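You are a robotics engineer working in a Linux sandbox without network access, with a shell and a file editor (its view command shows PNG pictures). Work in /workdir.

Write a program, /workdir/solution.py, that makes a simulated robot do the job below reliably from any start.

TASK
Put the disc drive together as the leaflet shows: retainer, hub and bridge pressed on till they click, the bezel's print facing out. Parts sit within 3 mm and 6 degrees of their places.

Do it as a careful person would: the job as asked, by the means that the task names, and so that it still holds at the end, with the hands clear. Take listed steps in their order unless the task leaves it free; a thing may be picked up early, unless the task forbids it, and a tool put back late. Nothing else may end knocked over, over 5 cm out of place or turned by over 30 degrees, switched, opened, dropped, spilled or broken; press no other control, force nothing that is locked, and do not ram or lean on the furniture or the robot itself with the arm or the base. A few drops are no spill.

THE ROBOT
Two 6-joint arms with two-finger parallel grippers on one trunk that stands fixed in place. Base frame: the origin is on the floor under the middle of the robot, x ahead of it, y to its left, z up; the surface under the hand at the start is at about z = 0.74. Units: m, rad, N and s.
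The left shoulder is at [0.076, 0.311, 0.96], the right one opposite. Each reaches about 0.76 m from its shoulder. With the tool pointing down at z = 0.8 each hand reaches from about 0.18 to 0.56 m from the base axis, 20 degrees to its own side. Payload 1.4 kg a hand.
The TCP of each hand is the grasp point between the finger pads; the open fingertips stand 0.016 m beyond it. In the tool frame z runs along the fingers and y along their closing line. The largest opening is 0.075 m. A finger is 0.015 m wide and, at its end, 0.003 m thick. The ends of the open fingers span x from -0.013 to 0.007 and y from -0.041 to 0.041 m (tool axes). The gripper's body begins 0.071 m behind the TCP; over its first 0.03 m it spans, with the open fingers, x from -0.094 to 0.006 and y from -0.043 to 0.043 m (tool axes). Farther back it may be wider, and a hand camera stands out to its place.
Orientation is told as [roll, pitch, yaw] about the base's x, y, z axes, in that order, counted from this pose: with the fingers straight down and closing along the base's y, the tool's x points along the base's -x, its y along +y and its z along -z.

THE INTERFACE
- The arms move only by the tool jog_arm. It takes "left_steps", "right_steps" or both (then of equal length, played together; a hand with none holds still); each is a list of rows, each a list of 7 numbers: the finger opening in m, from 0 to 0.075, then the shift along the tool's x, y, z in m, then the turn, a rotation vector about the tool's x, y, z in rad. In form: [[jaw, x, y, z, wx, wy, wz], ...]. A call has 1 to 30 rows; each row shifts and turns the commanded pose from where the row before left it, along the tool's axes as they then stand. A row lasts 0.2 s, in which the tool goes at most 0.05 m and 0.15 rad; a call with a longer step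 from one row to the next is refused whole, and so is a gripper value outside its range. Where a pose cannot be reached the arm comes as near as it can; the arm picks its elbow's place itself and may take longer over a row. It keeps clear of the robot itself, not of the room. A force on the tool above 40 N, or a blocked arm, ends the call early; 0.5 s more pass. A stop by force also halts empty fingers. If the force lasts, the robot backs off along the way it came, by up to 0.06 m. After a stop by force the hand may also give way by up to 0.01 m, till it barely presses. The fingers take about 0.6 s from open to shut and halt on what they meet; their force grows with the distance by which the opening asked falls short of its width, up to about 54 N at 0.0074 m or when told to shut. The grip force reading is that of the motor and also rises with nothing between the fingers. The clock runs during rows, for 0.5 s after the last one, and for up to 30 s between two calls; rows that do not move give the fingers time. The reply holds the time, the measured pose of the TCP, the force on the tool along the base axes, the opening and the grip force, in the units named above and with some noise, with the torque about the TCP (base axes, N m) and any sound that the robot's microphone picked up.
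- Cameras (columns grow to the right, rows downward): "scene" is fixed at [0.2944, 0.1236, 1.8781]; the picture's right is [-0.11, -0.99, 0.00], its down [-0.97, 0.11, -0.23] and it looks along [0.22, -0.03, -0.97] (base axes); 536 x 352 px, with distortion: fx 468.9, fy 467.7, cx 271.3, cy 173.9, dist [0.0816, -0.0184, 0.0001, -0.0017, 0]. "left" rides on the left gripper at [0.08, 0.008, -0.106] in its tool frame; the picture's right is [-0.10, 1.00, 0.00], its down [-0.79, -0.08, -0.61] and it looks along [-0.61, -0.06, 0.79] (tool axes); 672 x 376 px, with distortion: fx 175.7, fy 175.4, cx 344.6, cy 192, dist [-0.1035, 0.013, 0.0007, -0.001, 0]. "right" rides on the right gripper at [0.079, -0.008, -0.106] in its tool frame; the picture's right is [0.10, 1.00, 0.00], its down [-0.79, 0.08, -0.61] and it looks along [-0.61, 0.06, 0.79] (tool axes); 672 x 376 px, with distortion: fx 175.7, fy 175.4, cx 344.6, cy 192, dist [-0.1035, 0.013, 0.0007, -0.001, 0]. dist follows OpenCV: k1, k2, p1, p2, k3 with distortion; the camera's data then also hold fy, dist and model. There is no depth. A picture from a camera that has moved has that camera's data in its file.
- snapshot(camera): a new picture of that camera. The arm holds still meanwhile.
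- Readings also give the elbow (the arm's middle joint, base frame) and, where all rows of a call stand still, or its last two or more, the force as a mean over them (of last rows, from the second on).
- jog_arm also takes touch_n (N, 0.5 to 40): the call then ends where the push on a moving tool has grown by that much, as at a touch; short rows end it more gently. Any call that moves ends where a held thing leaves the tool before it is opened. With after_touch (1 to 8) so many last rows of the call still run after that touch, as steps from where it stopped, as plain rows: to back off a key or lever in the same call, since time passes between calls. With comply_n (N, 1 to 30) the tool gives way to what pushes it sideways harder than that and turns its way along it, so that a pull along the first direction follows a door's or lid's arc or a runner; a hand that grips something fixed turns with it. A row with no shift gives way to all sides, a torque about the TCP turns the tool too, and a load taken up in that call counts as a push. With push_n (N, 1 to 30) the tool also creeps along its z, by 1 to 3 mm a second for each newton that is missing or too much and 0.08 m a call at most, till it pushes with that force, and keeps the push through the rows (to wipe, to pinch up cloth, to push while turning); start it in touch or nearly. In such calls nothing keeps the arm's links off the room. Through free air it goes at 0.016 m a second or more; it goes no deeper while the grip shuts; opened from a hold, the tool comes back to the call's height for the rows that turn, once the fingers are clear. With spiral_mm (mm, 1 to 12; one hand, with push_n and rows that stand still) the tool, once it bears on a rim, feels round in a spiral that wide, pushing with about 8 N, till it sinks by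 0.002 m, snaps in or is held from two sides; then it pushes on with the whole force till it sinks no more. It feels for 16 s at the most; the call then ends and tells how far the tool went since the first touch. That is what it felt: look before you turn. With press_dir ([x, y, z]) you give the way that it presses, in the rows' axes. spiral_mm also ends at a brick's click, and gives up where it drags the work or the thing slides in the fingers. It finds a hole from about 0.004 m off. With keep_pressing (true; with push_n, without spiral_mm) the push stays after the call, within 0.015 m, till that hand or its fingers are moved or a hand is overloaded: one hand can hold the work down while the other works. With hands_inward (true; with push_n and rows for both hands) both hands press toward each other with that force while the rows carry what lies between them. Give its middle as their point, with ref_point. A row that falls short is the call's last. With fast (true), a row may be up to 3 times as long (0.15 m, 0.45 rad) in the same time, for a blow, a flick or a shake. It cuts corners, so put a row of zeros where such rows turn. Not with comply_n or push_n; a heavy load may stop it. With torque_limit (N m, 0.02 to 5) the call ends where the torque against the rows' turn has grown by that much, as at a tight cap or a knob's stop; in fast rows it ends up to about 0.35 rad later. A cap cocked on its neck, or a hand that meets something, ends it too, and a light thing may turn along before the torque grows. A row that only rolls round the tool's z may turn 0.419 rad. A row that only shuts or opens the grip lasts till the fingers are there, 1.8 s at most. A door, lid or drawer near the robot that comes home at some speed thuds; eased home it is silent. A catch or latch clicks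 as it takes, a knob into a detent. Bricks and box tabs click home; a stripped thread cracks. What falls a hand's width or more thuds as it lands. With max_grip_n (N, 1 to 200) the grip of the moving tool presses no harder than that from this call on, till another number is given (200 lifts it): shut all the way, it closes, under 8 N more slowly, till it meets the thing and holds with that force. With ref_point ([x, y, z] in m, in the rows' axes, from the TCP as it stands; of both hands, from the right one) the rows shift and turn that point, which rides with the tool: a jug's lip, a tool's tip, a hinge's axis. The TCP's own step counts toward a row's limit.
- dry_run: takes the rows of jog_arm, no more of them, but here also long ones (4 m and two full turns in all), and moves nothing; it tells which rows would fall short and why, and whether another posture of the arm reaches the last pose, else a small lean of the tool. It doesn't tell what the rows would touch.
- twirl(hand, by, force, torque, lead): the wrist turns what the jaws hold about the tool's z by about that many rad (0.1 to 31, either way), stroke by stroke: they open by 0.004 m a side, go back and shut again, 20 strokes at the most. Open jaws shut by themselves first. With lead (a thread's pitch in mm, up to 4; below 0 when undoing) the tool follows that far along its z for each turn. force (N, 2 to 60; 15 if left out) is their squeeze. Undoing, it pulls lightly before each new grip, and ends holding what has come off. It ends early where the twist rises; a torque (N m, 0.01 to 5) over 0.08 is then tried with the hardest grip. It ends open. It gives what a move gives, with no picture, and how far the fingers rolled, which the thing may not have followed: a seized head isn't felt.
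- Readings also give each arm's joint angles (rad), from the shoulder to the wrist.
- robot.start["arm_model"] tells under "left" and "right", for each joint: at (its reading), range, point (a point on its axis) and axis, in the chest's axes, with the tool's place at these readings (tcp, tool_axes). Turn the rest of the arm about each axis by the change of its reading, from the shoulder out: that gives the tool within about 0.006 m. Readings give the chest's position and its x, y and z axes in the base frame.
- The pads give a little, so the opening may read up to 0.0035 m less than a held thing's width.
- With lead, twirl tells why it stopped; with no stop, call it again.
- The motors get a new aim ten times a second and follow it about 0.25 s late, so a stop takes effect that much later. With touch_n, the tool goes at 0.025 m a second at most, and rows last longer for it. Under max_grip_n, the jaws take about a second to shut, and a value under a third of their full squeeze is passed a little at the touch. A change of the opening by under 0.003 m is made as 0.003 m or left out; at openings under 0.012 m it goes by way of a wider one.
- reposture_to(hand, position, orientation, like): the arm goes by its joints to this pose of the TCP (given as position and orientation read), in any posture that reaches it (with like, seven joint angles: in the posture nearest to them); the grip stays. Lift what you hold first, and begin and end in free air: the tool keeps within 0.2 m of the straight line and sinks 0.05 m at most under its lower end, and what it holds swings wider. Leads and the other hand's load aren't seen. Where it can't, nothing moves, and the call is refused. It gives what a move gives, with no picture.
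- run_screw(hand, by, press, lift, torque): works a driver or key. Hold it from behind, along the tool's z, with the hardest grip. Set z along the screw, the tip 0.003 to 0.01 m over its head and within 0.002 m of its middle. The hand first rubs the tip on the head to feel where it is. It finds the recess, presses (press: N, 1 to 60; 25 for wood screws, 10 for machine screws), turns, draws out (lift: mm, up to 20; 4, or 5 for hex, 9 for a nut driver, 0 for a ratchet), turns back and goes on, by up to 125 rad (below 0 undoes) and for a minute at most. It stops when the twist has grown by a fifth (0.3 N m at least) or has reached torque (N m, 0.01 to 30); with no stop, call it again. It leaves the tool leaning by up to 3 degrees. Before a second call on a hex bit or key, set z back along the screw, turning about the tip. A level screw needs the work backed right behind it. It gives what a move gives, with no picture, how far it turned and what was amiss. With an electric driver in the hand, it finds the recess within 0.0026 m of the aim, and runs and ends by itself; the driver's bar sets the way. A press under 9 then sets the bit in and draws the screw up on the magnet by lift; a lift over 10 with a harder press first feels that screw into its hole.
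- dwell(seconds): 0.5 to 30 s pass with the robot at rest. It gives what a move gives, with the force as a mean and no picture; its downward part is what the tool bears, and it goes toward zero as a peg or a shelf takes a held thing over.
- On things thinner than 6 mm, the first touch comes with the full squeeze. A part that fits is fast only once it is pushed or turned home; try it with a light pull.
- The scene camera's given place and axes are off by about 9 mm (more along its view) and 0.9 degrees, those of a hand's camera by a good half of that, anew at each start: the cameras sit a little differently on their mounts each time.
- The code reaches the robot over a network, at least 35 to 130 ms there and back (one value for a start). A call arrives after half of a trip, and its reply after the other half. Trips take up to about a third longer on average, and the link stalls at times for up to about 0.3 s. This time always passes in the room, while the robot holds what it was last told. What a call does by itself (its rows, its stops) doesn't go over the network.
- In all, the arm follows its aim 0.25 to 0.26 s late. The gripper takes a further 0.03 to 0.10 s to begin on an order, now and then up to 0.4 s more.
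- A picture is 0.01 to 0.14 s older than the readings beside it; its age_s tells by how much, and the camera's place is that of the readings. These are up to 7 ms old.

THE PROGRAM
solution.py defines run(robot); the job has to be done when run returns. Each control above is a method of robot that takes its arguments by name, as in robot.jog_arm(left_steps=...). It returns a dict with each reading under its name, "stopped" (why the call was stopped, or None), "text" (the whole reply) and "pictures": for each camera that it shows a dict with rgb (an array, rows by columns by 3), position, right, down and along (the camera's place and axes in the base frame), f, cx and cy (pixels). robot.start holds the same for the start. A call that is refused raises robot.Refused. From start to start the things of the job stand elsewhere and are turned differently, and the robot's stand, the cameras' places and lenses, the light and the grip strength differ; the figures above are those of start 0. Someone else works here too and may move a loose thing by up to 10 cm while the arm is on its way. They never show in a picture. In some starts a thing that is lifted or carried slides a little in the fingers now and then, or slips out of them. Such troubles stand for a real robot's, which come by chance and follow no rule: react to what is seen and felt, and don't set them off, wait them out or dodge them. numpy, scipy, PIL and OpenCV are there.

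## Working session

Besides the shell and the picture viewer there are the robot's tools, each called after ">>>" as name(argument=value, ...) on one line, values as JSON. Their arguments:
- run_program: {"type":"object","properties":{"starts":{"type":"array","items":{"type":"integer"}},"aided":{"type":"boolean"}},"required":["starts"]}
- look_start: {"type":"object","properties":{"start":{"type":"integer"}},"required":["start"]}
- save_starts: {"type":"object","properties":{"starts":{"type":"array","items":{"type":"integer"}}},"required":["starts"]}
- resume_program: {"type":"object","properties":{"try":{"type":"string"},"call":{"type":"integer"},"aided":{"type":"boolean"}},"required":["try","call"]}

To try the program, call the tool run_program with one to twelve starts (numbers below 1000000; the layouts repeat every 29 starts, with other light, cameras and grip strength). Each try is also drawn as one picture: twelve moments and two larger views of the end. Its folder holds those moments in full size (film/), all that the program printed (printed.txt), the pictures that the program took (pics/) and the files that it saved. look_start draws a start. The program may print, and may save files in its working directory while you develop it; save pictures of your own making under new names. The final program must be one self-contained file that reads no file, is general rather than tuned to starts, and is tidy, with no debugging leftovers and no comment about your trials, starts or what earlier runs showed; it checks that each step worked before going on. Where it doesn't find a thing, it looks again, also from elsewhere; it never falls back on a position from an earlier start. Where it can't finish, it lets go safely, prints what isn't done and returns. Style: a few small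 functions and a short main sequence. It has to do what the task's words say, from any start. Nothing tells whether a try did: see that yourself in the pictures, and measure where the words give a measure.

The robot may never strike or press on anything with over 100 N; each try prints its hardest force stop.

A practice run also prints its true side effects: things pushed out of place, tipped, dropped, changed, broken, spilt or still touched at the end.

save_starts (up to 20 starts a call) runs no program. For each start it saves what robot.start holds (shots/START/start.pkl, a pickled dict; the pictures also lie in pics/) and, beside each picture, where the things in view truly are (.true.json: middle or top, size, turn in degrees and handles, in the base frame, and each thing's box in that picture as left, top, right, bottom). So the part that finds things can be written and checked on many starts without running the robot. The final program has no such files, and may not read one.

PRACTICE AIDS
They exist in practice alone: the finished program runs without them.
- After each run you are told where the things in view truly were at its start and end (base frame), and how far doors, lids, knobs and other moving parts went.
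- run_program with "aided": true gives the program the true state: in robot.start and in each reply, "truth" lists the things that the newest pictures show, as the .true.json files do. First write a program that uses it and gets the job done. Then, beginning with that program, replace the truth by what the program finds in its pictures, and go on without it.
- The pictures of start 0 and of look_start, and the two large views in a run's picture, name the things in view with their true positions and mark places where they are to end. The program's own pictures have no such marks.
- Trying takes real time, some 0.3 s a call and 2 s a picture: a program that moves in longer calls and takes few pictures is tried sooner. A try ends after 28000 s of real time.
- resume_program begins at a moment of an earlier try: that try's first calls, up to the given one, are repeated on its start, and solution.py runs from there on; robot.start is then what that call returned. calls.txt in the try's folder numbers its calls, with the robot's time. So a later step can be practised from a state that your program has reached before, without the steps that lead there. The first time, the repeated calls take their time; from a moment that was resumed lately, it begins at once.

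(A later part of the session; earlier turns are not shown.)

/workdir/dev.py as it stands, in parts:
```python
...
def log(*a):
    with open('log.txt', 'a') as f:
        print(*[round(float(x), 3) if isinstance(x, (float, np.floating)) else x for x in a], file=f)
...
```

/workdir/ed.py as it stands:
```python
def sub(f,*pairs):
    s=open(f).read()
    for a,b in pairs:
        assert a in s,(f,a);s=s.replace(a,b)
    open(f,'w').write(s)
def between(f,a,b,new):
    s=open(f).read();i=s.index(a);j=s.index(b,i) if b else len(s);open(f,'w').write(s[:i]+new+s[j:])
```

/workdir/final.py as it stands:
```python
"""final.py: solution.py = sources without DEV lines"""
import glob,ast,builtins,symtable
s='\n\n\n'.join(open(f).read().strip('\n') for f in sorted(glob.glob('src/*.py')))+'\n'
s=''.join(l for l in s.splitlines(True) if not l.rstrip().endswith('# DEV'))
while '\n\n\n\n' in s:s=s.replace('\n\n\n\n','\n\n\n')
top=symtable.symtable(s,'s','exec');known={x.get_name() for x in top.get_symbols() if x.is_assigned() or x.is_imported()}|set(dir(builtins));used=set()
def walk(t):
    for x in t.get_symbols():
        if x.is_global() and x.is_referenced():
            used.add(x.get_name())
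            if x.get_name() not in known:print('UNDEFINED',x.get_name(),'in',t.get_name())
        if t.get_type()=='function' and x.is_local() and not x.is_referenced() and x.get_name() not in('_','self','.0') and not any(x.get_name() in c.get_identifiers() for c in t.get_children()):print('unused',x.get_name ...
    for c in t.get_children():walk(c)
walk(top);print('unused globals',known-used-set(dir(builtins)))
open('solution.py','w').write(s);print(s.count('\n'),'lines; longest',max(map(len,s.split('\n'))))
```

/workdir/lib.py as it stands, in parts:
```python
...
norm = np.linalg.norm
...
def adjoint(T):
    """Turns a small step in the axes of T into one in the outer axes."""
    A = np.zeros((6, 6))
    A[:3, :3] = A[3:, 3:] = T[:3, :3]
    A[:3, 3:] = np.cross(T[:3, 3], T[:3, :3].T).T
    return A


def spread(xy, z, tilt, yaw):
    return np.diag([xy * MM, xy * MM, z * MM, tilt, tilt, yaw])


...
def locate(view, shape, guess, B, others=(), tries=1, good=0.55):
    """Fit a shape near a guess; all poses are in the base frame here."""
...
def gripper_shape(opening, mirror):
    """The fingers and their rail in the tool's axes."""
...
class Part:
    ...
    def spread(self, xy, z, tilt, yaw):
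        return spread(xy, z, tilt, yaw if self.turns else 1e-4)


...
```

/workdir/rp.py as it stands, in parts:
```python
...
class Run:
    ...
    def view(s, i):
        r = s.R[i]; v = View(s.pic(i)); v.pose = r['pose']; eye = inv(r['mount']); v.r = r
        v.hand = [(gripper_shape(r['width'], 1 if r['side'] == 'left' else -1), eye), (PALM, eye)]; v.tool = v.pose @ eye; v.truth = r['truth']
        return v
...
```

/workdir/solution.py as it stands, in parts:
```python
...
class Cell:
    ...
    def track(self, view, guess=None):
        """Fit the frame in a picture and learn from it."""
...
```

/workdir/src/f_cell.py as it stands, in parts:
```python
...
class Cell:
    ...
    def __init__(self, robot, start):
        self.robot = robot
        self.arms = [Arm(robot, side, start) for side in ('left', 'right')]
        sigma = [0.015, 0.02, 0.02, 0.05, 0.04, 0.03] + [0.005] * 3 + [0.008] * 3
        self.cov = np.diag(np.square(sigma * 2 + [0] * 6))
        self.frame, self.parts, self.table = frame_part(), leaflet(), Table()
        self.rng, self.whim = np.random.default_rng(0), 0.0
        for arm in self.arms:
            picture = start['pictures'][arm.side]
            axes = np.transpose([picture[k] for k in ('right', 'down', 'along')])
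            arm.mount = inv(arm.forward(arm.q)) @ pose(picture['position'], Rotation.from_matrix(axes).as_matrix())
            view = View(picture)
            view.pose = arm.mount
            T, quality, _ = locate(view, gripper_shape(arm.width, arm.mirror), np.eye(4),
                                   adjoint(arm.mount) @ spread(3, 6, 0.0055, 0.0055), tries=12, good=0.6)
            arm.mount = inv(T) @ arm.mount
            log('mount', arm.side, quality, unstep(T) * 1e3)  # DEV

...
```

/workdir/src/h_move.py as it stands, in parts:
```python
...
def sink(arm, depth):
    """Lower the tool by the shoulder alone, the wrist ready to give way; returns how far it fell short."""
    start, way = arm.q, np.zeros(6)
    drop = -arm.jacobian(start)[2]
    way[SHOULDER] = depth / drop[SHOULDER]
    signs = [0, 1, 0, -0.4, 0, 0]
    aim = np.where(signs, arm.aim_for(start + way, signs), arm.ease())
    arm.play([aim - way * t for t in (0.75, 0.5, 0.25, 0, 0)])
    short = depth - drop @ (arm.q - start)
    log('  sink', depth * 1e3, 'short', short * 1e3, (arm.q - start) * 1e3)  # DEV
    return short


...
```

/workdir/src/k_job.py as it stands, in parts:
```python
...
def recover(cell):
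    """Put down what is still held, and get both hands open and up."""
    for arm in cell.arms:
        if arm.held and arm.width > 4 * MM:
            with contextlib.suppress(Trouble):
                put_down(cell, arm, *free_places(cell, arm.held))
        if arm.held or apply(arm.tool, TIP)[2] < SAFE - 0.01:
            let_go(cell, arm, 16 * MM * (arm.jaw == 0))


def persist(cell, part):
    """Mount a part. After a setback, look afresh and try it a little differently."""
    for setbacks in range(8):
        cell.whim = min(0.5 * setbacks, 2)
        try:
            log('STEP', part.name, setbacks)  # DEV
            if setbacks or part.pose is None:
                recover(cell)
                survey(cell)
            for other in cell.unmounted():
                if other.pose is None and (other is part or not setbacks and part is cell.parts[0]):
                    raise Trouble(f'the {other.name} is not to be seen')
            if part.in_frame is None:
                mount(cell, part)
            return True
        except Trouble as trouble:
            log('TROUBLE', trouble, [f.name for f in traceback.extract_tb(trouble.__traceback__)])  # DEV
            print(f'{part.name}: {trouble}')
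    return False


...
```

```bash
cd /workdir && python3 - <<'E'
import ed
ed.sub('src/h_move.py',("""    short = depth - drop @ (arm.q - start)
    log('  sink', depth * 1e3, 'short', short * 1e3, (arm.q - start) * 1e3)  # DEV
    return short
""","""    log('  sink', depth * 1e3, 'short', (depth - drop @ (arm.q - start)) * 1e3, (arm.q - start) * 1e3)  # DEV
    return depth - drop @ (arm.q - start)
"""))
ed.sub('src/f_cell.py',("""            T, quality, _ = locate(view, gripper_shape(arm.width, arm.mirror), np.eye(4),
                                   adjoint(arm.mount) @ spread(3, 6, 0.0055, 0.0055), tries=12, good=0.6)
""","""            T = locate(view, gripper_shape(arm.width, arm.mirror), np.eye(4),
                       adjoint(arm.mount) @ spread(3, 6, 0.0055, 0.0055), tries=12, good=0.6)[0]
"""),("log('mount', arm.side, quality, unstep","log('mount', arm.side, unstep"))
ed.sub('src/k_job.py',("except Trouble as trouble:","except (Trouble, cell.robot.Refused) as trouble:"),
("""    with contextlib.suppress(Trouble):
        recover(cell)
""","""    with contextlib.suppress(Trouble, robot.Refused):
        recover(cell)
"""))
E
grep -n "\.quality" src/*.py dev.py | head -20
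```

```text
src/f_cell.py:62:        view.quality = track and self.track(view)
src/i_handle.py:129:        if not view.quality:
src/j_find.py:113:            view.quality = cell.track(view)
src/k_job.py:14:        if not cell.look(grasp.arm, track=True).quality:
src/k_job.py:52:    log('DONE', part.name, view.quality, score, unstep(inv(goal) @ T) * 1e3, versus(cell, view, part, goal))  # DEV
src/k_job.py:53:    if score < 0.08 or norm((T - goal)[:3, 3]) > (3.5 if view.quality else 7) * MM:
dev.py:35:    REC.append(dict(side=arm.side, q=arm.q, pose=view.pose, width=arm.width, mount=arm.mount, truth=view.truth, tf=TRUTH.get('frame'), quality=view.quality, error=arm.error,
dev.py:37:    log('    look', view.n, 'call', CALLS[0], 't', TRUTH.get('clock'), arm.side, 'q', view.quality, 'odd', round(getattr(view, 'odd', 0)), 'slack', (unstep(arm.slack) * 1e3).round(1))
dev.py:50:    log('SURVEY', [round(float(v.quality), 2) for v in views], *[f"{p.name[:3]} {getattr(p, 'score', 0):.2f} {p.pose[0, 3]:.3f},{p.pose[1, 3]:.3f},{np.degrees(yaw_of(p.pose)):.0f};" for p in [cell.frame] + cell.loose()])
```

```bash
cd /workdir && python3 - <<'E'
import ed
ed.sub('src/j_find.py',("            view.quality = cell.track(view)\n","            cell.track(view)\n"))
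E
python3 final.py | tail -3 && python3 -c "import solution" && mkdir -p old/src10 && cp src/*.py old/src10/ && cp solution.py old/solution_v10.py && python3 -c "print([(s,s%29) for s in range(435,447)])"
```

```text
unused own in present
unused globals {'run'}
1565 lines; longest 125
[(435, 0), (436, 1), (437, 2), (438, 3), (439, 4), (440, 5), (441, 6), (442, 7), (443, 8), (444, 9), (445, 10), (446, 11)]
```

>>> run_program(starts=[435,436,437,438,439,440,441,442,443,444,445,446])

```text
start 435: the program ran to its end; ended at 1099 s after 1206 calls; force stops 0; side effects: none; picture: runs/035_start435/film.png
truly, at the start (base frame, m): drive frame middle [0.634, -0.019, 0.768], turned -89.0 degrees; orange damper middle [0.448, -0.024, 0.747], turned -49.0 degrees; orange damper middle [0.47, 0.12, 0.747], turned 56.0 degrees; blue damper middle [0.501, 0.201, 0.747], turned -97.0 degrees; blue damper middle [0.553, 0.112, 0.747], turned -164.0 degrees; white gear middle [0.628, -0.211, 0.748], turned 176.0 degrees; yellow gear middle [0.493, -0.214, 0.748], turned -45.0 degrees; grey gear middle [0.476, -0.113, 0.748], turned 113.0 degrees; laser deck middle [0.681, 0.14, 0.752], turned -8.0 degrees; white disc clamp middle [0.616, -0.147, 0.75], turned -52.0 degrees; front bezel middle [0.702, -0.255, 0.755], turned 64.0 degrees; red gear retainer middle [0.417, -0.157, 0.745], turned -68.0 degrees; black spindle hub middle [0.379, 0.16, 0.746], turned -156.0 degrees; clamp bridge middle [0.323, -0.228, 0.744], turned 52.0 degrees; small red valve middle [0.504, -0.431, 0.784], turned -82.0 degrees; blue can capacitor middle [0.568, -0.495, 0.79], turned -72.0 degrees
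truly, at the end (base frame, m): drive frame middle [0.338, 0.001, 0.767], turned -88.0 degrees; orange damper middle [0.33, -0.039, 0.749], turned 77.0 degrees; orange damper middle [0.327, 0.041, 0.749], turned -27.0 degrees; white gear middle [0.281, 0.035, 0.752], turned -102.0 degrees; yellow gear middle [0.282, 0.009, 0.757], turned 19.0 degrees; grey gear middle [0.283, -0.02, 0.762], turned 100.0 degrees; laser deck middle [0.373, 0.003, 0.766], turned -88.0 degrees; white disc clamp middle [0.344, 0.001, 0.796], turned -5.0 degrees; front bezel middle [0.241, -0.003, 0.758], turned -88.0 degrees; red gear retainer middle [0.283, -0.02, 0.775], turned -36.0 degrees; black spindle hub middle [0.344, 0.002, 0.777], turned -139.0 degrees; clamp bridge middle [0.344, 0.001, 0.791], turned 92.0 degrees; white caddy middle [0.41, 0.395, 0.756], turned -90.0 degrees; small red valve middle [0.504, -0.431, 0.784], turned -82.0 degrees; small red valve middle [0.568, -0.431, 0.784], turned -102.0 degrees; blue can capacitor middle [0.568, -0.495, 0.79], turned -72.0 degrees
bezel: the bezel does not go home

start 436: the program ran to its end; ended at 1147 s after 1154 calls; force stops 0; side effects: none; picture: runs/035_start436/film.png
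truly, at the start (base frame, m): drive frame middle [0.563, 0.026, 0.768], turned -97.0 degrees; orange damper middle [0.392, 0.06, 0.745], turned 9.0 degrees; orange damper middle [0.442, 0.19, 0.747], turned -86.0 degrees; blue damper middle [0.352, 0.179, 0.745], turned 125.0 degrees; blue damper middle [0.421, 0.289, 0.747], turned -28.0 degrees; white gear middle [0.512, -0.114, 0.748], turned 126.0 degrees; yellow gear middle [0.477, -0.248, 0.748], turned -24.0 degrees; grey gear middle [0.723, -0.251, 0.748], turned 99.0 degrees; laser deck middle [0.574, 0.269, 0.752], turned -174.0 degrees; white disc clamp middle [0.41, -0.059, 0.75], turned -67.0 degrees; front bezel middle [0.659, -0.196, 0.755], turned -95.0 degrees; black spindle hub middle [0.384, 0.226, 0.746], turned 126.0 degrees; clamp bridge middle [0.601, -0.161, 0.745], turned -90.0 degrees; small red valve middle [0.454, -0.331, 0.784], turned -82.0 degrees; blue can capacitor middle [0.518, -0.395, 0.79], turned -72.0 degrees; small red valve middle [0.518, -0.331, 0.784], turned -102.0 degrees
truly, at the end (base frame, m): drive frame middle [0.337, 0.009, 0.768], turned -88.0 degrees; orange damper middle [0.328, -0.031, 0.75], turned 101.0 degrees; white gear middle [0.28, 0.043, 0.752], turned 69.0 degrees; yellow gear middle [0.281, 0.017, 0.757], turned 52.0 degrees; grey gear middle [0.282, -0.012, 0.762], turned 84.0 degrees; laser deck middle [0.371, 0.011, 0.767], turned -88.0 degrees; white disc clamp middle [0.342, 0.009, 0.797], turned -19.0 degrees; front bezel middle [0.239, 0.005, 0.758], turned -88.0 degrees; red gear retainer middle [0.281, -0.012, 0.775], turned -6.0 degrees; black spindle hub middle [0.342, 0.01, 0.778], turned 129.0 degrees; clamp bridge middle [0.342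, 0.009, 0.792], turned -88.0 degrees; small red valve middle [0.454, -0.331, 0.784], turned -82.0 degrees; white caddy middle [0.36, 0.495, 0.756], turned -90.0 degrees; blue can capacitor middle [0.518, -0.395, 0.79], turned -72.0 degrees; small red valve middle [0.518, -0.331, 0.784], turned -102.0 degrees; big brown valve middle [0.582, -0.395, 0.803], turned -99.0 degrees
blue damper: the blue damper is not where it was

start 437: the program ran to its end; ended at 1066 s after 1083 calls; force stops 0; side effects: none; picture: runs/035_start437/film.png
truly, at the start (base frame, m): drive frame middle [0.562, -0.084, 0.768], turned -100.0 degrees; orange damper middle [0.442, 0.207, 0.747], turned -128.0 degrees; orange damper middle [0.527, 0.109, 0.747], turned 110.0 degrees; blue damper middle [0.385, 0.147, 0.745], turned 126.0 degrees; blue damper middle [0.265, 0.116, 0.745], turned 84.0 degrees; white gear middle [0.271, -0.347, 0.747], turned -174.0 degrees; yellow gear middle [0.479, -0.234, 0.748], turned -83.0 degrees; grey gear middle [0.663, -0.334, 0.748], turned 121.0 degrees; laser deck middle [0.633, 0.173, 0.752], turned 95.0 degrees; white disc clamp middle [0.637, -0.227, 0.75], turned 11.0 degrees; front bezel middle [0.572, -0.281, 0.755], turned -89.0 degrees; red gear retainer middle [0.543, 0.069, 0.747], turned -49.0 degrees; black spindle hub middle [0.385, -0.031, 0.746], turned -111.0 degrees; clamp bridge middle [0.345, -0.274, 0.744], turned -94.0 degrees; white caddy middle [0.36, 0.395, 0.756], turned -90.0 degrees; small red valve middle [0.454, -0.431, 0.784], turned -82.0 degrees
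truly, at the end (base frame, m): drive frame middle [0.337, -0.005, 0.768], turned -87.0 degrees; orange damper middle [0.329, -0.046, 0.75], turned 161.0 degrees; white gear middle [0.28, 0.028, 0.752], turned -52.0 degrees; yellow gear middle [0.281, 0.002, 0.757], turned -4.0 degrees; grey gear middle [0.282, -0.027, 0.762], turned -158.0 degrees; laser deck middle [0.371, -0.003, 0.767], turned -87.0 degrees; white disc clamp middle [0.343, -0.006, 0.797], turned 58.0 degrees; front bezel middle [0.241, -0.011, 0.758], turned -87.0 degrees; red gear retainer middle [0.282, -0.027, 0.775], turned 180.0 degrees; black spindle hub middle [0.342, -0.005, 0.778], turned -180.0 degrees; clamp bridge middle [0.343, -0.005, 0.792], turned -87.0 degrees; small red valve middle [0.454, -0.431, 0.784], turned -82.0 degrees; white caddy middle [0.36, 0.395, 0.756], turned -90.0 degrees; small red valve middle [0.518, -0.431, 0.784], turned -102.0 degrees; blue can capacitor middle [0.518, -0.495, 0.79], turned -72.0 degrees; red lens brush middle [0.515, 0.555, 0.79], turned 90.0 degrees
blue damper: the hub is not where it was

start 438: the program ran to its end; ended at 1072 s after 1088 calls; force stops 0; side effects: none; picture: runs/035_start438/film.png
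truly, at the start (base frame, m): drive frame middle [0.659, -0.004, 0.768], turned -179.0 degrees; orange damper middle [0.405, 0.145, 0.745], turned -143.0 degrees; orange damper middle [0.469, 0.174, 0.747], turned -36.0 degrees; blue damper middle [0.48, -0.032, 0.747], turned -56.0 degrees; blue damper middle [0.512, 0.211, 0.747], turned 39.0 degrees; white gear middle [0.402, 0.049, 0.747], turned -47.0 degrees; yellow gear middle [0.685, -0.309, 0.748], turned -55.0 degrees; grey gear middle [0.546, -0.212, 0.748], turned -17.0 degrees; laser deck middle [0.509, 0.07, 0.752], turned -89.0 degrees; white disc clamp middle [0.368, -0.231, 0.748], turned -96.0 degrees; front bezel middle [0.658, -0.183, 0.755], turned 39.0 degrees; red gear retainer middle [0.515, -0.036, 0.747], turned -167.0 degrees; black spindle hub middle [0.361, 0.249, 0.746], turned -13.0 degrees; clamp bridge middle [0.386, -0.153, 0.745], turned -1.0 degrees; small red valve middle [0.504, -0.381, 0.784], turned -82.0 degrees; small red valve middle [0.568, -0.381, 0.784], turned -102.0 degrees
truly, at the end (base frame, m): drive frame middle [0.341, -0.002, 0.767], turned -90.0 degrees; orange damper middle [0.331, -0.042, 0.749], turned -161.0 degrees; white gear middle [0.285, 0.034, 0.752], turned -76.0 degrees; yellow gear middle [0.285, 0.008, 0.757], turned -42.0 degrees; grey gear middle [0.284, -0.021, 0.762], turned -61.0 degrees; laser deck middle [0.376, -0.002, 0.766], turned -90.0 degrees; white disc clamp middle [0.347, -0.001, 0.796], turned -67.0 degrees; front bezel middle [0.244, -0.001, 0.758], turned -90.0 degrees; red gear retainer middle [0.285, -0.021, 0.775], turned -33.0 degrees; clamp bridge middle [0.347, -0.002, 0.791], turned 90.0 degrees; white caddy middle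 [0.41, 0.445, 0.756], turned -90.0 degrees; small red valve middle [0.504, -0.381, 0.784], turned -82.0 degrees; white cartridge fuse middle [0.504, -0.445, 0.757], turned 90.0 degrees; blue can capacitor middle [0.568, -0.445, 0.79], turned -72.0 degrees; small red valve middle [0.568, -0.381, 0.784], turned -102.0 degrees; red lens brush middle [0.565, 0.605, 0.79], turned 90.0 degrees

start 439: the program ran to its end; ended at 1471 s after 1401 calls; force stops 0; side effects: none; picture: runs/035_start439/film.png
truly, at the start (base frame, m): drive frame middle [0.549, 0.13, 0.768], turned -90.0 degrees; orange damper middle [0.62, 0.417, 0.747], turned 39.0 degrees; orange damper middle [0.379, 0.077, 0.745], turned -31.0 degrees; blue damper middle [0.394, 0.402, 0.746], turned 1.0 degrees; blue damper middle [0.687, 0.242, 0.747], turned 154.0 degrees; white gear middle [0.478, -0.11, 0.748], turned -178.0 degrees; yellow gear middle [0.452, -0.043, 0.748], turned 67.0 degrees; grey gear middle [0.362, 0.25, 0.747], turned 7.0 degrees; laser deck middle [0.589, 0.294, 0.752], turned -69.0 degrees; white disc clamp middle [0.343, 0.134, 0.748], turned 167.0 degrees; front bezel middle [0.656, -0.167, 0.755], turned 171.0 degrees; red gear retainer middle [0.433, 0.282, 0.747], turned 138.0 degrees; black spindle hub middle [0.559, 0.402, 0.748], turned 171.0 degrees; clamp bridge middle [0.634, -0.052, 0.745], turned -111.0 degrees; small red valve middle [0.454, -0.231, 0.784], turned -82.0 degrees; blue can capacitor middle [0.518, -0.295, 0.79], turned -72.0 degrees
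truly, at the end (base frame, m): drive frame middle [0.338, 0.002, 0.768], turned -92.0 degrees; orange damper middle [0.326, -0.037, 0.75], turned -96.0 degrees; white gear middle [0.284, 0.041, 0.752], turned 136.0 degrees; yellow gear middle [0.282, 0.015, 0.757], turned -7.0 degrees; grey gear middle [0.281, -0.014, 0.762], turned -43.0 degrees; laser deck middle [0.372, 0.001, 0.767], turned -93.0 degrees; white disc clamp middle [0.345, 0.002, 0.797], turned 120.0 degrees; front bezel middle [0.241, 0.007, 0.758], turned -92.0 degrees; red gear retainer middle [0.281, -0.015, 0.775], turned 90.0 degrees; black spindle hub middle [0.343, 0.003, 0.778], turned 154.0 degrees; clamp bridge middle [0.344, 0.002, 0.792], turned -92.0 degrees; white caddy middle [0.36, 0.595, 0.756], turned -90.0 degrees; small red valve middle [0.454, -0.231, 0.784], turned -82.0 degrees; blue can capacitor middle [0.518, -0.295, 0.79], turned -72.0 degrees; amplifier chassis middle [0.55, -0.525, 0.806], turned -90.0 degrees; small red valve middle [0.518, -0.231, 0.784], turned -102.0 degrees
deck: the fingers do not get around the deck
bridge: stopped in row 8 (right hand): the held thing left the tool; the commanded pose is now the measured one
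bridge: stopped in row 5 (left hand): the held thing left the tool; the commanded pose is now the measured one

start 440: the program ran to its end; ended at 1126 s after 1154 calls; force stops 0; side effects: none; picture: runs/035_start440/film.png
truly, at the start (base frame, m): drive frame middle [0.553, 0.147, 0.768], turned -93.0 degrees; orange damper middle [0.463, 0.334, 0.747], turned -170.0 degrees; orange damper middle [0.42, 0.033, 0.747], turned 4.0 degrees; blue damper middle [0.496, 0.018, 0.747], turned -105.0 degrees; blue damper middle [0.417, 0.435, 0.747], turned -149.0 degrees; white gear middle [0.619, -0.124, 0.748], turned -97.0 degrees; yellow gear middle [0.388, -0.127, 0.748], turned 108.0 degrees; grey gear middle [0.31, 0.013, 0.747], turned -18.0 degrees; laser deck middle [0.598, 0.371, 0.752], turned 86.0 degrees; white disc clamp middle [0.291, -0.103, 0.748], turned -14.0 degrees; front bezel middle [0.459, -0.069, 0.755], turned 88.0 degrees; red gear retainer middle [0.397, 0.207, 0.747], turned -86.0 degrees; black spindle hub middle [0.468, 0.409, 0.748], turned 132.0 degrees; clamp bridge middle [0.612, -0.032, 0.745], turned -173.0 degrees; small red valve middle [0.454, -0.231, 0.784], turned -82.0 degrees; small red valve middle [0.518, -0.231, 0.784], turned -102.0 degrees
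truly, at the end (base frame, m): drive frame middle [0.335, 0.001, 0.768], turned -91.0 degrees; orange damper middle [0.324, -0.039, 0.75], turned -120.0 degrees; white gear middle [0.279, 0.038, 0.752], turned -93.0 degrees; yellow gear middle [0.279, 0.012, 0.757], turned 166.0 degrees; grey gear middle [0.279, -0.017, 0.762], turned -16.0 degrees; laser deck middle [0.369, 0.001, 0.767], turned -91.0 degrees; white disc clamp middle [0.341, 0.002, 0.797], turned 90.0 degrees; front bezel middle [0.238, 0.001, 0.758], turned -91.0 degrees; red gear retainer middle [0.278, -0.017, 0.775], turned -74.0 degrees; clamp bridge middle [0.34, 0.001, 0.792], turned 90.0 degrees; white caddy middle [0.36, 0.595, 0.756], turned -90.0 degrees; small red valve middle [0.454, -0.231, 0.784], turned -82.0 degrees; blue can capacitor middle [0.518, -0.295, 0.79], turned -72.0 degrees; amplifier chassis middle [0.55, -0.525, 0.806], turned -90.0 degrees; small red valve middle [0.518, -0.231, 0.784], turned -102.0 degrees; big brown valve middle [0.582, -0.295, 0.803], turned -99.0 degrees

start 441: the program ran to its end; ended at 1101 s after 1154 calls; force stops 0; side effects: none; picture: runs/035_start441/film.png
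truly, at the start (base frame, m): drive frame middle [0.553, 0.097, 0.768], turned -90.0 degrees; orange damper middle [0.592, 0.206, 0.747], turned -148.0 degrees; orange damper middle [0.376, 0.129, 0.745], turned 127.0 degrees; blue damper middle [0.381, 0.231, 0.745], turned -175.0 degrees; blue damper middle [0.465, 0.302, 0.747], turned 80.0 degrees; white gear middle [0.41, 0.006, 0.747], turned -96.0 degrees; yellow gear middle [0.389, -0.195, 0.747], turned 5.0 degrees; grey gear middle [0.525, 0.228, 0.748], turned -90.0 degrees; laser deck middle [0.681, 0.307, 0.752], turned 26.0 degrees; white disc clamp middle [0.341, -0.128, 0.748], turned 174.0 degrees; front bezel middle [0.719, -0.089, 0.755], turned -79.0 degrees; red gear retainer middle [0.586, -0.206, 0.747], turned -112.0 degrees; black spindle hub middle [0.486, -0.039, 0.748], turned 28.0 degrees; clamp bridge middle [0.6, -0.109, 0.745], turned -25.0 degrees; small red valve middle [0.504, -0.281, 0.784], turned -82.0 degrees; small red valve middle [0.568, -0.281, 0.784], turned -102.0 degrees
truly, at the end (base frame, m): drive frame middle [0.339, 0.006, 0.767], turned -90.0 degrees; orange damper middle [0.329, -0.033, 0.749], turned 30.0 degrees; white gear middle [0.283, 0.042, 0.752], turned -91.0 degrees; yellow gear middle [0.283, 0.016, 0.757], turned 63.0 degrees; grey gear middle [0.283, -0.013, 0.762], turned -76.0 degrees; laser deck middle [0.373, 0.007, 0.766], turned -90.0 degrees; white disc clamp middle [0.345, 0.007, 0.796], turned -141.0 degrees; front bezel middle [0.242, 0.006, 0.758], turned -89.0 degrees; red gear retainer middle [0.283, -0.013, 0.775], turned -67.0 degrees; black spindle hub middle [0.344, 0.006, 0.777], turned -2.0 degrees; clamp bridge middle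 [0.345, 0.007, 0.791], turned -90.0 degrees; white caddy middle [0.41, 0.545, 0.756], turned -90.0 degrees; small red valve middle [0.504, -0.281, 0.784], turned -82.0 degrees; blue can capacitor middle [0.568, -0.345, 0.79], turned -72.0 degrees; small red valve middle [0.568, -0.281, 0.784], turned -102.0 degrees; big brown valve middle [0.632, -0.345, 0.803], turned -99.0 degrees

start 442: the program ran to its end; ended at 934 s after 1003 calls; force stops 0; side effects: none; picture: runs/035_start442/film.png
truly, at the start (base frame, m): drive frame middle [0.566, -0.042, 0.768], turned -89.0 degrees; orange damper middle [0.377, 0.125, 0.745], turned -154.0 degrees; blue damper middle [0.286, 0.137, 0.745], turned 136.0 degrees; blue damper middle [0.343, -0.064, 0.745], turned 19.0 degrees; white gear middle [0.268, -0.276, 0.747], turned -172.0 degrees; yellow gear middle [0.414, -0.092, 0.748], turned -177.0 degrees; grey gear middle [0.323, -0.181, 0.747], turned 95.0 degrees; laser deck middle [0.606, 0.138, 0.752], turned -78.0 degrees; white disc clamp middle [0.479, 0.093, 0.75], turned -104.0 degrees; front bezel middle [0.681, -0.324, 0.755], turned -3.0 degrees; red gear retainer middle [0.432, -0.145, 0.747], turned -176.0 degrees; black spindle hub middle [0.548, -0.168, 0.748], turned -145.0 degrees; clamp bridge middle [0.558, -0.292, 0.745], turned -91.0 degrees; white caddy middle [0.36, 0.395, 0.756], turned -90.0 degrees; red lens brush middle [0.515, 0.555, 0.79], turned 90.0 degrees; teal spray bottle middle [0.515, 0.635, 0.797], turned -90.0 degrees
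truly, at the end (base frame, m): drive frame middle [0.341, -0.004, 0.768], turned -87.0 degrees; orange damper middle [0.333, -0.044, 0.75], turned -15.0 degrees; white gear middle [0.283, 0.03, 0.752], turned -137.0 degrees; yellow gear middle [0.285, 0.003, 0.757], turned -85.0 degrees; grey gear middle [0.286, -0.026, 0.762], turned 159.0 degrees; laser deck middle [0.375, -0.002, 0.767], turned -87.0 degrees; white disc clamp middle [0.346, -0.003, 0.797], turned 139.0 degrees; front bezel middle [0.244, -0.009, 0.758], turned -87.0 degrees; red gear retainer middle [0.286, -0.025, 0.775], turned -143.0 degrees; black spindle hub middle [0.346, -0.004, 0.778], turned 114.0 degrees; clamp bridge middle [0.347, -0.003, 0.792], turned 93.0 degrees; small red valve middle [0.454, -0.431, 0.784], turned -82.0 degrees; white caddy middle [0.36, 0.395, 0.756], turned -90.0 degrees; small red valve middle [0.518, -0.431, 0.784], turned -102.0 degrees; blue can capacitor middle [0.518, -0.495, 0.79], turned -72.0 degrees; red lens brush middle [0.515, 0.555, 0.79], turned 90.0 degrees

start 443: the program ran to its end; ended at 999 s after 1055 calls; force stops 0; side effects: none; picture: runs/035_start443/film.png
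truly, at the start (base frame, m): drive frame middle [0.57, 0.031, 0.768], turned -101.0 degrees; orange damper middle [0.576, 0.2, 0.747], turned 158.0 degrees; orange damper middle [0.388, 0.108, 0.745], turned 19.0 degrees; blue damper middle [0.491, 0.209, 0.747], turned 45.0 degrees; blue damper middle [0.505, 0.25, 0.747], turned 41.0 degrees; white gear middle [0.549, -0.217, 0.748], turned -11.0 degrees; yellow gear middle [0.325, 0.072, 0.747], turned 55.0 degrees; grey gear middle [0.401, 0.208, 0.748], turned 17.0 degrees; laser deck middle [0.268, 0.236, 0.751], turned -39.0 degrees; white disc clamp middle [0.488, -0.171, 0.75], turned 101.0 degrees; front bezel middle [0.662, -0.187, 0.755], turned -93.0 degrees; red gear retainer middle [0.739, -0.234, 0.745], turned 77.0 degrees; black spindle hub middle [0.378, -0.032, 0.746], turned -61.0 degrees; clamp bridge middle [0.374, -0.129, 0.745], turned 15.0 degrees; small red valve middle [0.454, -0.331, 0.784], turned -82.0 degrees; blue can capacitor middle [0.518, -0.395, 0.79], turned -72.0 degrees
truly, at the end (base frame, m): drive frame middle [0.336, 0.006, 0.768], turned -89.0 degrees; orange damper middle [0.327, -0.034, 0.75], turned 115.0 degrees; white gear middle [0.28, 0.041, 0.752], turned 35.0 degrees; yellow gear middle [0.28, 0.015, 0.757], turned 57.0 degrees; grey gear middle [0.281, -0.014, 0.762], turned 20.0 degrees; laser deck middle [0.371, 0.007, 0.767], turned -89.0 degrees; white disc clamp middle [0.342, 0.005, 0.797], turned 117.0 degrees; front bezel middle [0.24, 0.005, 0.758], turned -89.0 degrees; red gear retainer middle [0.281, -0.014, 0.775], turned 76.0 degrees; black spindle hub middle [0.342, 0.007, 0.778], turned -104.0 degrees; clamp bridge middle [0.342, 0.006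, 0.792], turned -89.0 degrees; white caddy middle [0.36, 0.495, 0.756], turned -90.0 degrees; small red valve middle [0.454, -0.331, 0.784], turned -82.0 degrees; blue can capacitor middle [0.518, -0.395, 0.79], turned -72.0 degrees; small red valve middle [0.518, -0.331, 0.784], turned -102.0 degrees; big brown valve middle [0.582, -0.395, 0.803], turned -99.0 degrees

start 444: the program ran to its end; ended at 929 s after 1009 calls; force stops 0; side effects: none; picture: runs/035_start444/film.png
truly, at the start (base frame, m): drive frame middle [0.567, 0.033, 0.768], turned -81.0 degrees; orange damper middle [0.509, 0.188, 0.747], turned 51.0 degrees; orange damper middle [0.338, 0.111, 0.745], turned 167.0 degrees; blue damper middle [0.436, 0.257, 0.747], turned 25.0 degrees; blue damper middle [0.384, 0.128, 0.745], turned -162.0 degrees; white gear middle [0.343, 0.041, 0.747], turned 147.0 degrees; yellow gear middle [0.485, -0.225, 0.748], turned -175.0 degrees; grey gear middle [0.505, -0.139, 0.748], turned -80.0 degrees; laser deck middle [0.629, 0.356, 0.752], turned 18.0 degrees; white disc clamp middle [0.367, -0.221, 0.748], turned 110.0 degrees; front bezel middle [0.338, -0.09, 0.754], turned 120.0 degrees; red gear retainer middle [0.417, 0.123, 0.747], turned -136.0 degrees; black spindle hub middle [0.491, 0.277, 0.748], turned 69.0 degrees; clamp bridge middle [0.616, -0.159, 0.745], turned -122.0 degrees; white caddy middle [0.36, 0.495, 0.756], turned -90.0 degrees; red lens brush middle [0.515, 0.655, 0.79], turned 90.0 degrees
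truly, at the end (base frame, m): drive frame middle [0.337, 0.008, 0.768], turned -90.0 degrees; orange damper middle [0.327, -0.032, 0.75], turned 137.0 degrees; blue damper middle [0.417, -0.032, 0.751], turned -178.0 degrees; white gear middle [0.281, 0.044, 0.752], turned 118.0 degrees; yellow gear middle [0.281, 0.018, 0.757], turned -110.0 degrees; grey gear middle [0.281, -0.011, 0.762], turned 100.0 degrees; laser deck middle [0.371, 0.008, 0.767], turned -90.0 degrees; white disc clamp middle [0.343, 0.007, 0.797], turned 140.0 degrees; front bezel middle [0.24, 0.007, 0.758], turned -90.0 degrees; red gear retainer middle [0.281, -0.011, 0.775], turned 180.0 degrees; black spindle hub middle [0.342, 0.008, 0.778], turned 55.0 degrees; clamp bridge middle [0.343, 0.008, 0.792], turned -90.0 degrees; white caddy middle [0.36, 0.495, 0.756], turned -90.0 degrees; small red valve middle [0.454, -0.331, 0.784], turned -82.0 degrees; white cartridge fuse middle [0.454, -0.395, 0.757], turned 90.0 degrees; blue can capacitor middle [0.518, -0.395, 0.79], turned -72.0 degrees

start 445: the program ran to its end; ended at 1098 s after 1128 calls; force stops 0; side effects: none; picture: runs/035_start445/film.png
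truly, at the start (base frame, m): drive frame middle [0.547, 0.053, 0.768], turned -96.0 degrees; orange damper middle [0.428, 0.324, 0.747], turned -64.0 degrees; orange damper middle [0.643, 0.195, 0.747], turned -61.0 degrees; blue damper middle [0.357, 0.157, 0.745], turned -160.0 degrees; blue damper middle [0.681, 0.176, 0.747], turned 122.0 degrees; white gear middle [0.425, -0.071, 0.748], turned -168.0 degrees; yellow gear middle [0.392, -0.268, 0.748], turned 84.0 degrees; grey gear middle [0.361, -0.069, 0.747], turned -150.0 degrees; laser deck middle [0.293, 0.067, 0.751], turned -179.0 degrees; white disc clamp middle [0.495, -0.111, 0.75], turned 115.0 degrees; front bezel middle [0.667, -0.122, 0.755], turned -98.0 degrees; red gear retainer middle [0.317, -0.138, 0.745], turned -118.0 degrees; black spindle hub middle [0.531, 0.219, 0.748], turned -137.0 degrees; clamp bridge middle [0.594, -0.2, 0.745], turned -85.0 degrees; small red valve middle [0.454, -0.331, 0.784], turned -82.0 degrees; small red valve middle [0.518, -0.331, 0.784], turned -102.0 degrees
truly, at the end (base frame, m): drive frame middle [0.338, 0.007, 0.768], turned -91.0 degrees; orange damper middle [0.329, 0.047, 0.75], turned 164.0 degrees; orange damper middle [0.328, -0.033, 0.75], turned -19.0 degrees; white gear middle [0.283, 0.044, 0.752], turned -96.0 degrees; yellow gear middle [0.283, 0.018, 0.757], turned 80.0 degrees; grey gear middle [0.282, -0.011, 0.762], turned -111.0 degrees; laser deck middle [0.372, 0.007, 0.767], turned -91.0 degrees; white disc clamp middle [0.345, 0.007, 0.797], turned -127.0 degrees; front bezel middle [0.242, 0.01, 0.758], turned -91.0 degrees; red gear retainer middle [0.282, -0.011, 0.775], turned -74.0 degrees; black spindle hub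 middle [0.343, 0.008, 0.778], turned -49.0 degrees; clamp bridge middle [0.344, 0.007, 0.792], turned -91.0 degrees; white caddy middle [0.36, 0.495, 0.756], turned -90.0 degrees; small red valve middle [0.454, -0.331, 0.784], turned -82.0 degrees; blue can capacitor middle [0.518, -0.395, 0.79], turned -72.0 degrees; small red valve middle [0.518, -0.331, 0.784], turned -102.0 degrees

start 446: the program ran to its end; ended at 1105 s after 1150 calls; force stops 0; side effects: none; picture: runs/035_start446/film.png
truly, at the start (base frame, m): drive frame middle [0.548, 0.09, 0.768], turned -90.0 degrees; orange damper middle [0.564, 0.189, 0.747], turned 90.0 degrees; orange damper middle [0.358, 0.075, 0.745], turned 177.0 degrees; blue damper middle [0.284, 0.242, 0.745], turned 86.0 degrees; blue damper middle [0.333, 0.125, 0.745], turned -171.0 degrees; white gear middle [0.287, -0.065, 0.747], turned -44.0 degrees; yellow gear middle [0.303, -0.201, 0.747], turned -103.0 degrees; grey gear middle [0.367, 0.003, 0.747], turned -18.0 degrees; laser deck middle [0.579, 0.281, 0.752], turned -64.0 degrees; white disc clamp middle [0.574, -0.216, 0.749], turned 111.0 degrees; front bezel middle [0.641, -0.076, 0.755], turned -92.0 degrees; red gear retainer middle [0.398, 0.222, 0.747], turned 93.0 degrees; black spindle hub middle [0.398, 0.298, 0.748], turned -25.0 degrees; clamp bridge middle [0.549, -0.099, 0.745], turned 76.0 degrees; small red valve middle [0.454, -0.281, 0.784], turned -82.0 degrees; small red valve middle [0.518, -0.281, 0.784], turned -102.0 degrees
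truly, at the end (base frame, m): drive frame middle [0.339, 0.004, 0.768], turned -90.0 degrees; orange damper middle [0.329, -0.036, 0.75], turned -61.0 degrees; white gear middle [0.283, 0.04, 0.752], turned -73.0 degrees; yellow gear middle [0.283, 0.014, 0.757], turned -45.0 degrees; grey gear middle [0.284, -0.015, 0.762], turned -18.0 degrees; laser deck middle [0.373, 0.005, 0.767], turned -90.0 degrees; white disc clamp middle [0.346, 0.005, 0.797], turned -175.0 degrees; front bezel middle [0.242, 0.004, 0.758], turned -90.0 degrees; red gear retainer middle [0.283, -0.015, 0.775], turned 95.0 degrees; clamp bridge middle [0.345, 0.004, 0.792], turned 90.0 degrees; white caddy middle [0.36, 0.545, 0.756], turned -90.0 degrees; small red valve middle [0.454, -0.281, 0.784], turned -82.0 degrees; blue can capacitor middle [0.518, -0.345, 0.79], turned -72.0 degrees; small red valve middle [0.518, -0.281, 0.784], turned -102.0 degrees; big brown valve middle [0.582, -0.345, 0.803], turned -99.0 degrees; amplifier chassis middle [0.55, -0.575, 0.806], turned -90.0 degrees
```

```bash
cd /workdir && cmp solution.py old/solution_v10.py && ls runs/035_start435 && ls runs/035_start435/film | head -20 && head -c 1500 runs/035_start435/calls.txt && grep -il "click\|snap " runs/035_start435/*.txt
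```

```text
calls.txt
film
film.png
pics
printed.txt
solution.py
00_0s.png
01_35s.png
02_92s.png
03_137s.png
04_192s.png
05_271s.png
06_372s.png
07_510s.png
08_699s.png
09_819s.png
10_957s.png
11_1099s.png
1 0.7 s dry_run
2 2.9 s jog_arm
3 3.0 s dry_run
4 4.9 s jog_arm
5 5.0 s snapshot
6 5.2 s snapshot
7 5.3 s dry_run
8 8.1 s jog_arm
9 8.2 s snapshot
10 8.3 s dry_run
11 10.7 s jog_arm
12 10.7 s snapshot
13 10.8 s dry_run
14 13.4 s jog_arm
15 13.5 s snapshot
16 13.6 s dry_run
17 16.6 s jog_arm
18 16.6 s snapshot
19 16.7 s dry_run
20 19.1 s jog_arm
21 19.2 s dry_run
22 22.8 s jog_arm
23 22.8 s snapshot
24 23.1 s snapshot
25 23.2 s dry_run
26 26.0 s jog_arm
27 26.1 s snapshot
28 26.2 s dry_run
29 28.7 s jog_arm
30 28.8 s snapshot
31 28.9 s dry_run
32 31.5 s jog_arm
33 31.5 s snapshot
34 31.7 s dry_run
35 34.6 s jog_arm
36 34.7 s snapshot
37 64.8 s dry_run
38 68.1 s jog_arm
39 68.2 s snapshot
40 68.4 s dry_run
41 70.4 s jog_arm
42 70.4 s snapshot
43 70.6 s dry_run
44 72.2 s jog_arm
45 72.2 s snapshot
46 72.4 s dry_run
47 73.8 s jog_arm
48 73.8 s snapshot
49 74.0 s dry_run
50 75.4 s jog_arm
51 75.4 s snapshot
52 75.6 s dry_run
53 76.9 s jog_arm
54 77.0 s snapshot
55 77.2 s dry_run
56 78.7 s jog_arm
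57 78.8 s dry_run
58 80.4 s jog_arm
59 80.4 s snapshot
60 80.6 s dry_run
61 82.8 s jog_arm
62 82.9 s dry_run
63 85.7 s jog_arm
64 85.8 s dry_run
65 89.1 s jog_arm
66 89.2 s snapshot
67 89.4 s dry_run
68 91.8 s jog_arm
69 91.8 s dry_run
70 93.4 s jog_arm
71 93.5 s dry_run
72 95.0 s jog_arm
73 95.1 s dry_run
74 96.2 s jog_arm
75 96.6 s dry_run
76 99.3 s jog_arm
77 101.1 s dry_run
78 105.0 s jog_arm
79 105.0 s snapshot
80 105.2 s dry_run
81 106.9 s jog_arm
82 107.0 s snapshot
83 107.1 s dry_
```

View /workdir/runs/035_start439/film.png

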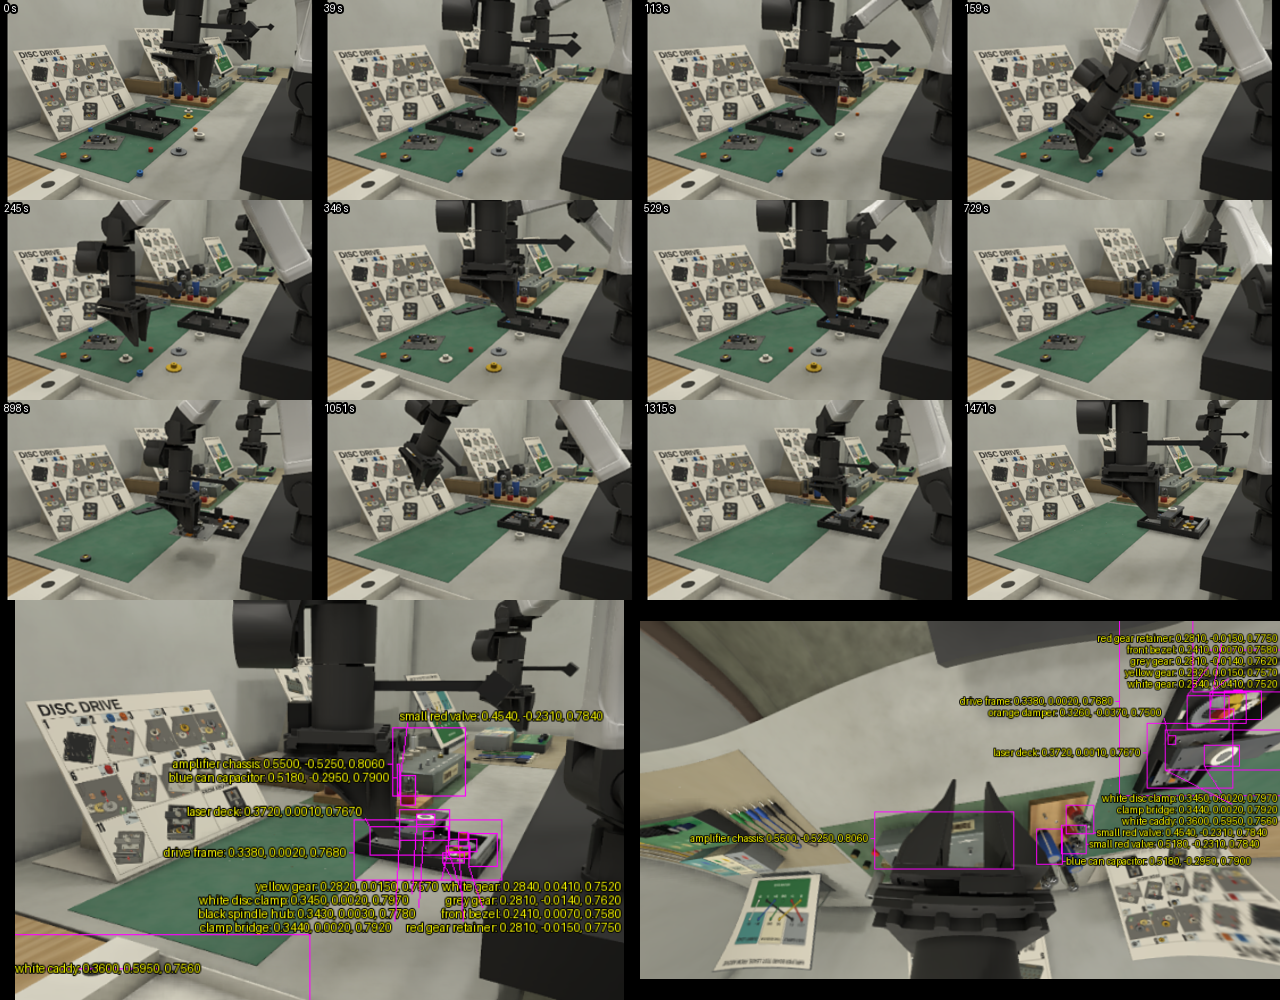

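```bash
cd /workdir && cat > chk35.py <<'E'
import numpy as np
# frame, white, yellow, grey, deck, clamp, bezel, retainer, hub, bridge, dampers...
D = {
435: "338 1 767 -88|281 35 752|282 9 757|283 -20 762|373 3 766 -88|344 1 796|241 -3 758 -88|283 -20 775|344 2 777|344 1 791 92|330 -39 749|327 41 749",
436: "337 9 768 -88|280 43 752|281 17 757|282 -12 762|371 11 767 -88|342 9 797|239 5 758 -88|281 -12 775|342 10 778|342 9 792 -88|328 -31 750",
437: "337 -5 768 -87|280 28 752|281 2 757|282 -27 762|371 -3 767 -87|343 -6 797|241 -11 758 -87|282 -27 775|342 -5 778|343 -5 792 -87|329 -46 750",
438: "341 -2 767 -90|285 34 752|285 8 757|284 -21 762|376 -2 766 -90|347 -1 796|244 -1 758 -90|285 -21 775||347 -2 791 90|331 -42 749",
439: "338 2 768 -92|284 41 752|282 15 757|281 -14 762|372 1 767 -93|345 2 797|241 7 758 -92|281 -15 775|343 3 778|344 2 792 -92|326 -37 750",
440: "335 1 768 -91|279 38 752|279 12 757|279 -17 762|369 1 767 -91|341 2 797|238 1 758 -91|278 -17 775||340 1 792 90|324 -39 750",
441: "339 6 767 -90|283 42 752|283 16 757|283 -13 762|373 7 766 -90|345 7 796|242 6 758 -89|283 -13 775|344 6 777|345 7 791 -90|329 -33 749",
442: "341 -4 768 -87|283 30 752|285 3 757|286 -26 762|375 -2 767 -87|346 -3 797|244 -9 758 -87|286 -25 775|346 -4 778|347 -3 792 93|333 -44 750",
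443: "336 6 768 -89|280 41 752|280 15 757|281 -14 762|371 7 767 -89|342 5 797|240 5 758 -89|281 -14 775|342 7 778|342 6 792 -89|327 -34 750",
444: "337 8 768 -90|281 44 752|281 18 757|281 -11 762|371 8 767 -90|343 7 797|240 7 758 -90|281 -11 775|342 8 778|343 8 792 -90|327 -32 750|417 -32 751",
445: "338 7 768 -91|283 44 752|283 18 757|282 -11 762|372 7 767 -91|345 7 797|242 10 758 -91|282 -11 775|343 8 778|344 7 792 -91|329 47 750|328 -33 750",
446: "339 4 768 -90|283 40 752|283 14 757|284 -15 762|373 5 767 -90|346 5 797|242 4 758 -90|283 -15 775||345 4 792 90|329 -36 750"}
seat = [(-36,-56),(-10,-56),(19,-56),(0,35),(0,6),(0,-97),(19,-56),(0,6),(0,6)]
for s, t in D.items():
    r = [np.array(x.split(), float) for x in t.split('|')]
    f = r[0]; a = np.radians(f[3]); R = np.array([[np.cos(a), np.sin(a)], [-np.sin(a), np.cos(a)]])
    off, ang = [], []
    for i, p in enumerate(r[1:]):
        if not len(p): continue
        q = R @ (p[:2] - f[:2])
        off.append(min(np.linalg.norm(q - np.array(c)) for c in ([seat[i]] if i < 9 else [(x, y) for x in (-40, 40) for y in (-10, 80)])))
        if len(p) > 3: ang.append(abs((p[3] - f[3] + 90) % (180 if i == 8 else 360) - 90))
    print(s, 'max off %.1f mm' % max(off), 'max turn', max(ang))
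E
python3 chk35.py
echo; grep -c -i "click\|snap\b" runs/032_start*/printed.txt runs/024_start*/printed.txt | head -30; grep -i "click\|snap\b" runs/032_start430/printed.txt | cut -c1-200 | head
```

```text
435 max off 0.8 mm max turn 0.0
436 max off 1.3 mm max turn 0.0
437 max off 1.3 mm max turn 0.0
438 max off 1.0 mm max turn 0.0
439 max off 1.6 mm max turn 1.0
440 max off 1.7 mm max turn 1.0
441 max off 1.4 mm max turn 1.0
442 max off 1.2 mm max turn 0.0
443 max off 1.2 mm max turn 0.0
444 max off 1.0 mm max turn 0.0
445 max off 1.6 mm max turn 0.0
446 max off 1.4 mm max turn 0.0

runs/032_start319/printed.txt:0
runs/032_start320/printed.txt:0
runs/032_start325/printed.txt:0
runs/032_start339/printed.txt:0
runs/032_start343/printed.txt:0
runs/032_start344/printed.txt:0
runs/032_start354/printed.txt:0
runs/032_start368/printed.txt:0
runs/032_start372/printed.txt:0
runs/032_start373/printed.txt:0
runs/032_start401/printed.txt:0
runs/032_start430/printed.txt:0
runs/024_start292/printed.txt:0
runs/024_start293/printed.txt:0
runs/024_start296/printed.txt:0
runs/024_start300/printed.txt:0
runs/024_start305/printed.txt:0
runs/024_start306/printed.txt:0
runs/024_start307/printed.txt:0
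runs/024_start309/printed.txt:0
runs/024_start310/printed.txt:0
runs/024_start311/printed.txt:0
runs/024_start315/printed.txt:0
runs/024_start318/printed.txt:0
```

```bash
cd /workdir && python3 - <<'E'
import glob
# runs of consecutive jogs with their durations: a press is a 1.9 s + 0.9 s pair
for d in sorted(glob.glob('runs/035_start*')):
    L=[l.split() for l in open(d+'/calls.txt') if l[0].isdigit()]
    ev=[];t0=0
    for l in L:
        t=float(l[1])
        if l[3]!='dry_run': ev.append((l[3][0],t-t0,t))
        t0=t
    out=[];i=0
    while i<len(ev)-1:
        n=0;j=i
        while j<len(ev)-1 and ev[j][0]=='j' and ev[j+1][0]=='j' and 1.85<ev[j][1]<2.45 and 0.85<ev[j+1][1]<1.4: n+=1;j+=2
        if n:
            out.append(f"{int(ev[i][2])}:{n}{'C' if ev[j][0]=='j' else '-'}");i=j
        else: i+=1
    print(d[-3:],' '.join(out))
E
ls runs/035_start435/pics | wc -l; ls runs/035_start435/pics | tail -4
```

```text
435 217:1- 295:1- 335:1- 386:1- 481:1- 525:1- 566:1- 602:2C 689:1- 731:2C 775:3C 846:1- 956:1- 1085:1-
436 290:1- 332:1- 392:1- 478:1- 517:1- 563:1- 758:1- 829:2C 933:1- 975:2C 1014:3C 1077:1- 1132:1-
437 263:1- 331:1- 388:1- 498:1- 546:1- 592:1- 668:1- 723:2C 809:1- 863:2C 912:3C 993:1- 1051:1-
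438 233:1- 299:1- 354:1- 484:1- 548:1- 644:1- 705:1- 751:2C 800:1- 850:2C 897:2C 942:1- 1056:1-
439 282:1- 380:1- 483:1- 548:1- 598:1- 646:1- 690:1- 728:2C 928:1- 979:2C 1175:1C 1287:2C 1332:1- 1456:1-
440 348:1- 443:1- 491:1- 557:1- 648:1- 706:1- 753:1- 789:1C 870:1- 919:2C 1025:2C 1064:1- 1111:1-
441 237:1- 281:1- 373:1- 430:1- 528:1- 584:1- 679:2C 765:1- 816:2C 915:3C 972:1- 1005:1C 1087:1-
442 238:1- 289:1- 343:1- 411:1- 453:1- 494:1- 537:1- 581:2C 676:1- 721:2C 769:2C 819:1- 918:1-
443 249:1- 290:1- 347:1- 439:1- 482:1- 532:1- 573:1- 711:2C 759:1- 809:2C 854:2C 904:1- 983:1-
444 215:1- 298:1- 341:1- 395:1- 442:1- 489:1- 532:1- 577:2C 662:1- 710:2C 813:2C 858:1- 913:1-
445 296:1- 350:1- 438:1- 544:1- 592:1- 636:1- 678:1- 717:2C 771:1- 812:2C 904:3C 972:1-
446 265:1- 315:1- 371:1- 442:1- 494:1- 542:1- 594:1- 635:1C 709:1- 755:2C 872:3C 974:1- 1090:1-
630
996_right.json
996_right.png
999_right.json
999_right.png
```

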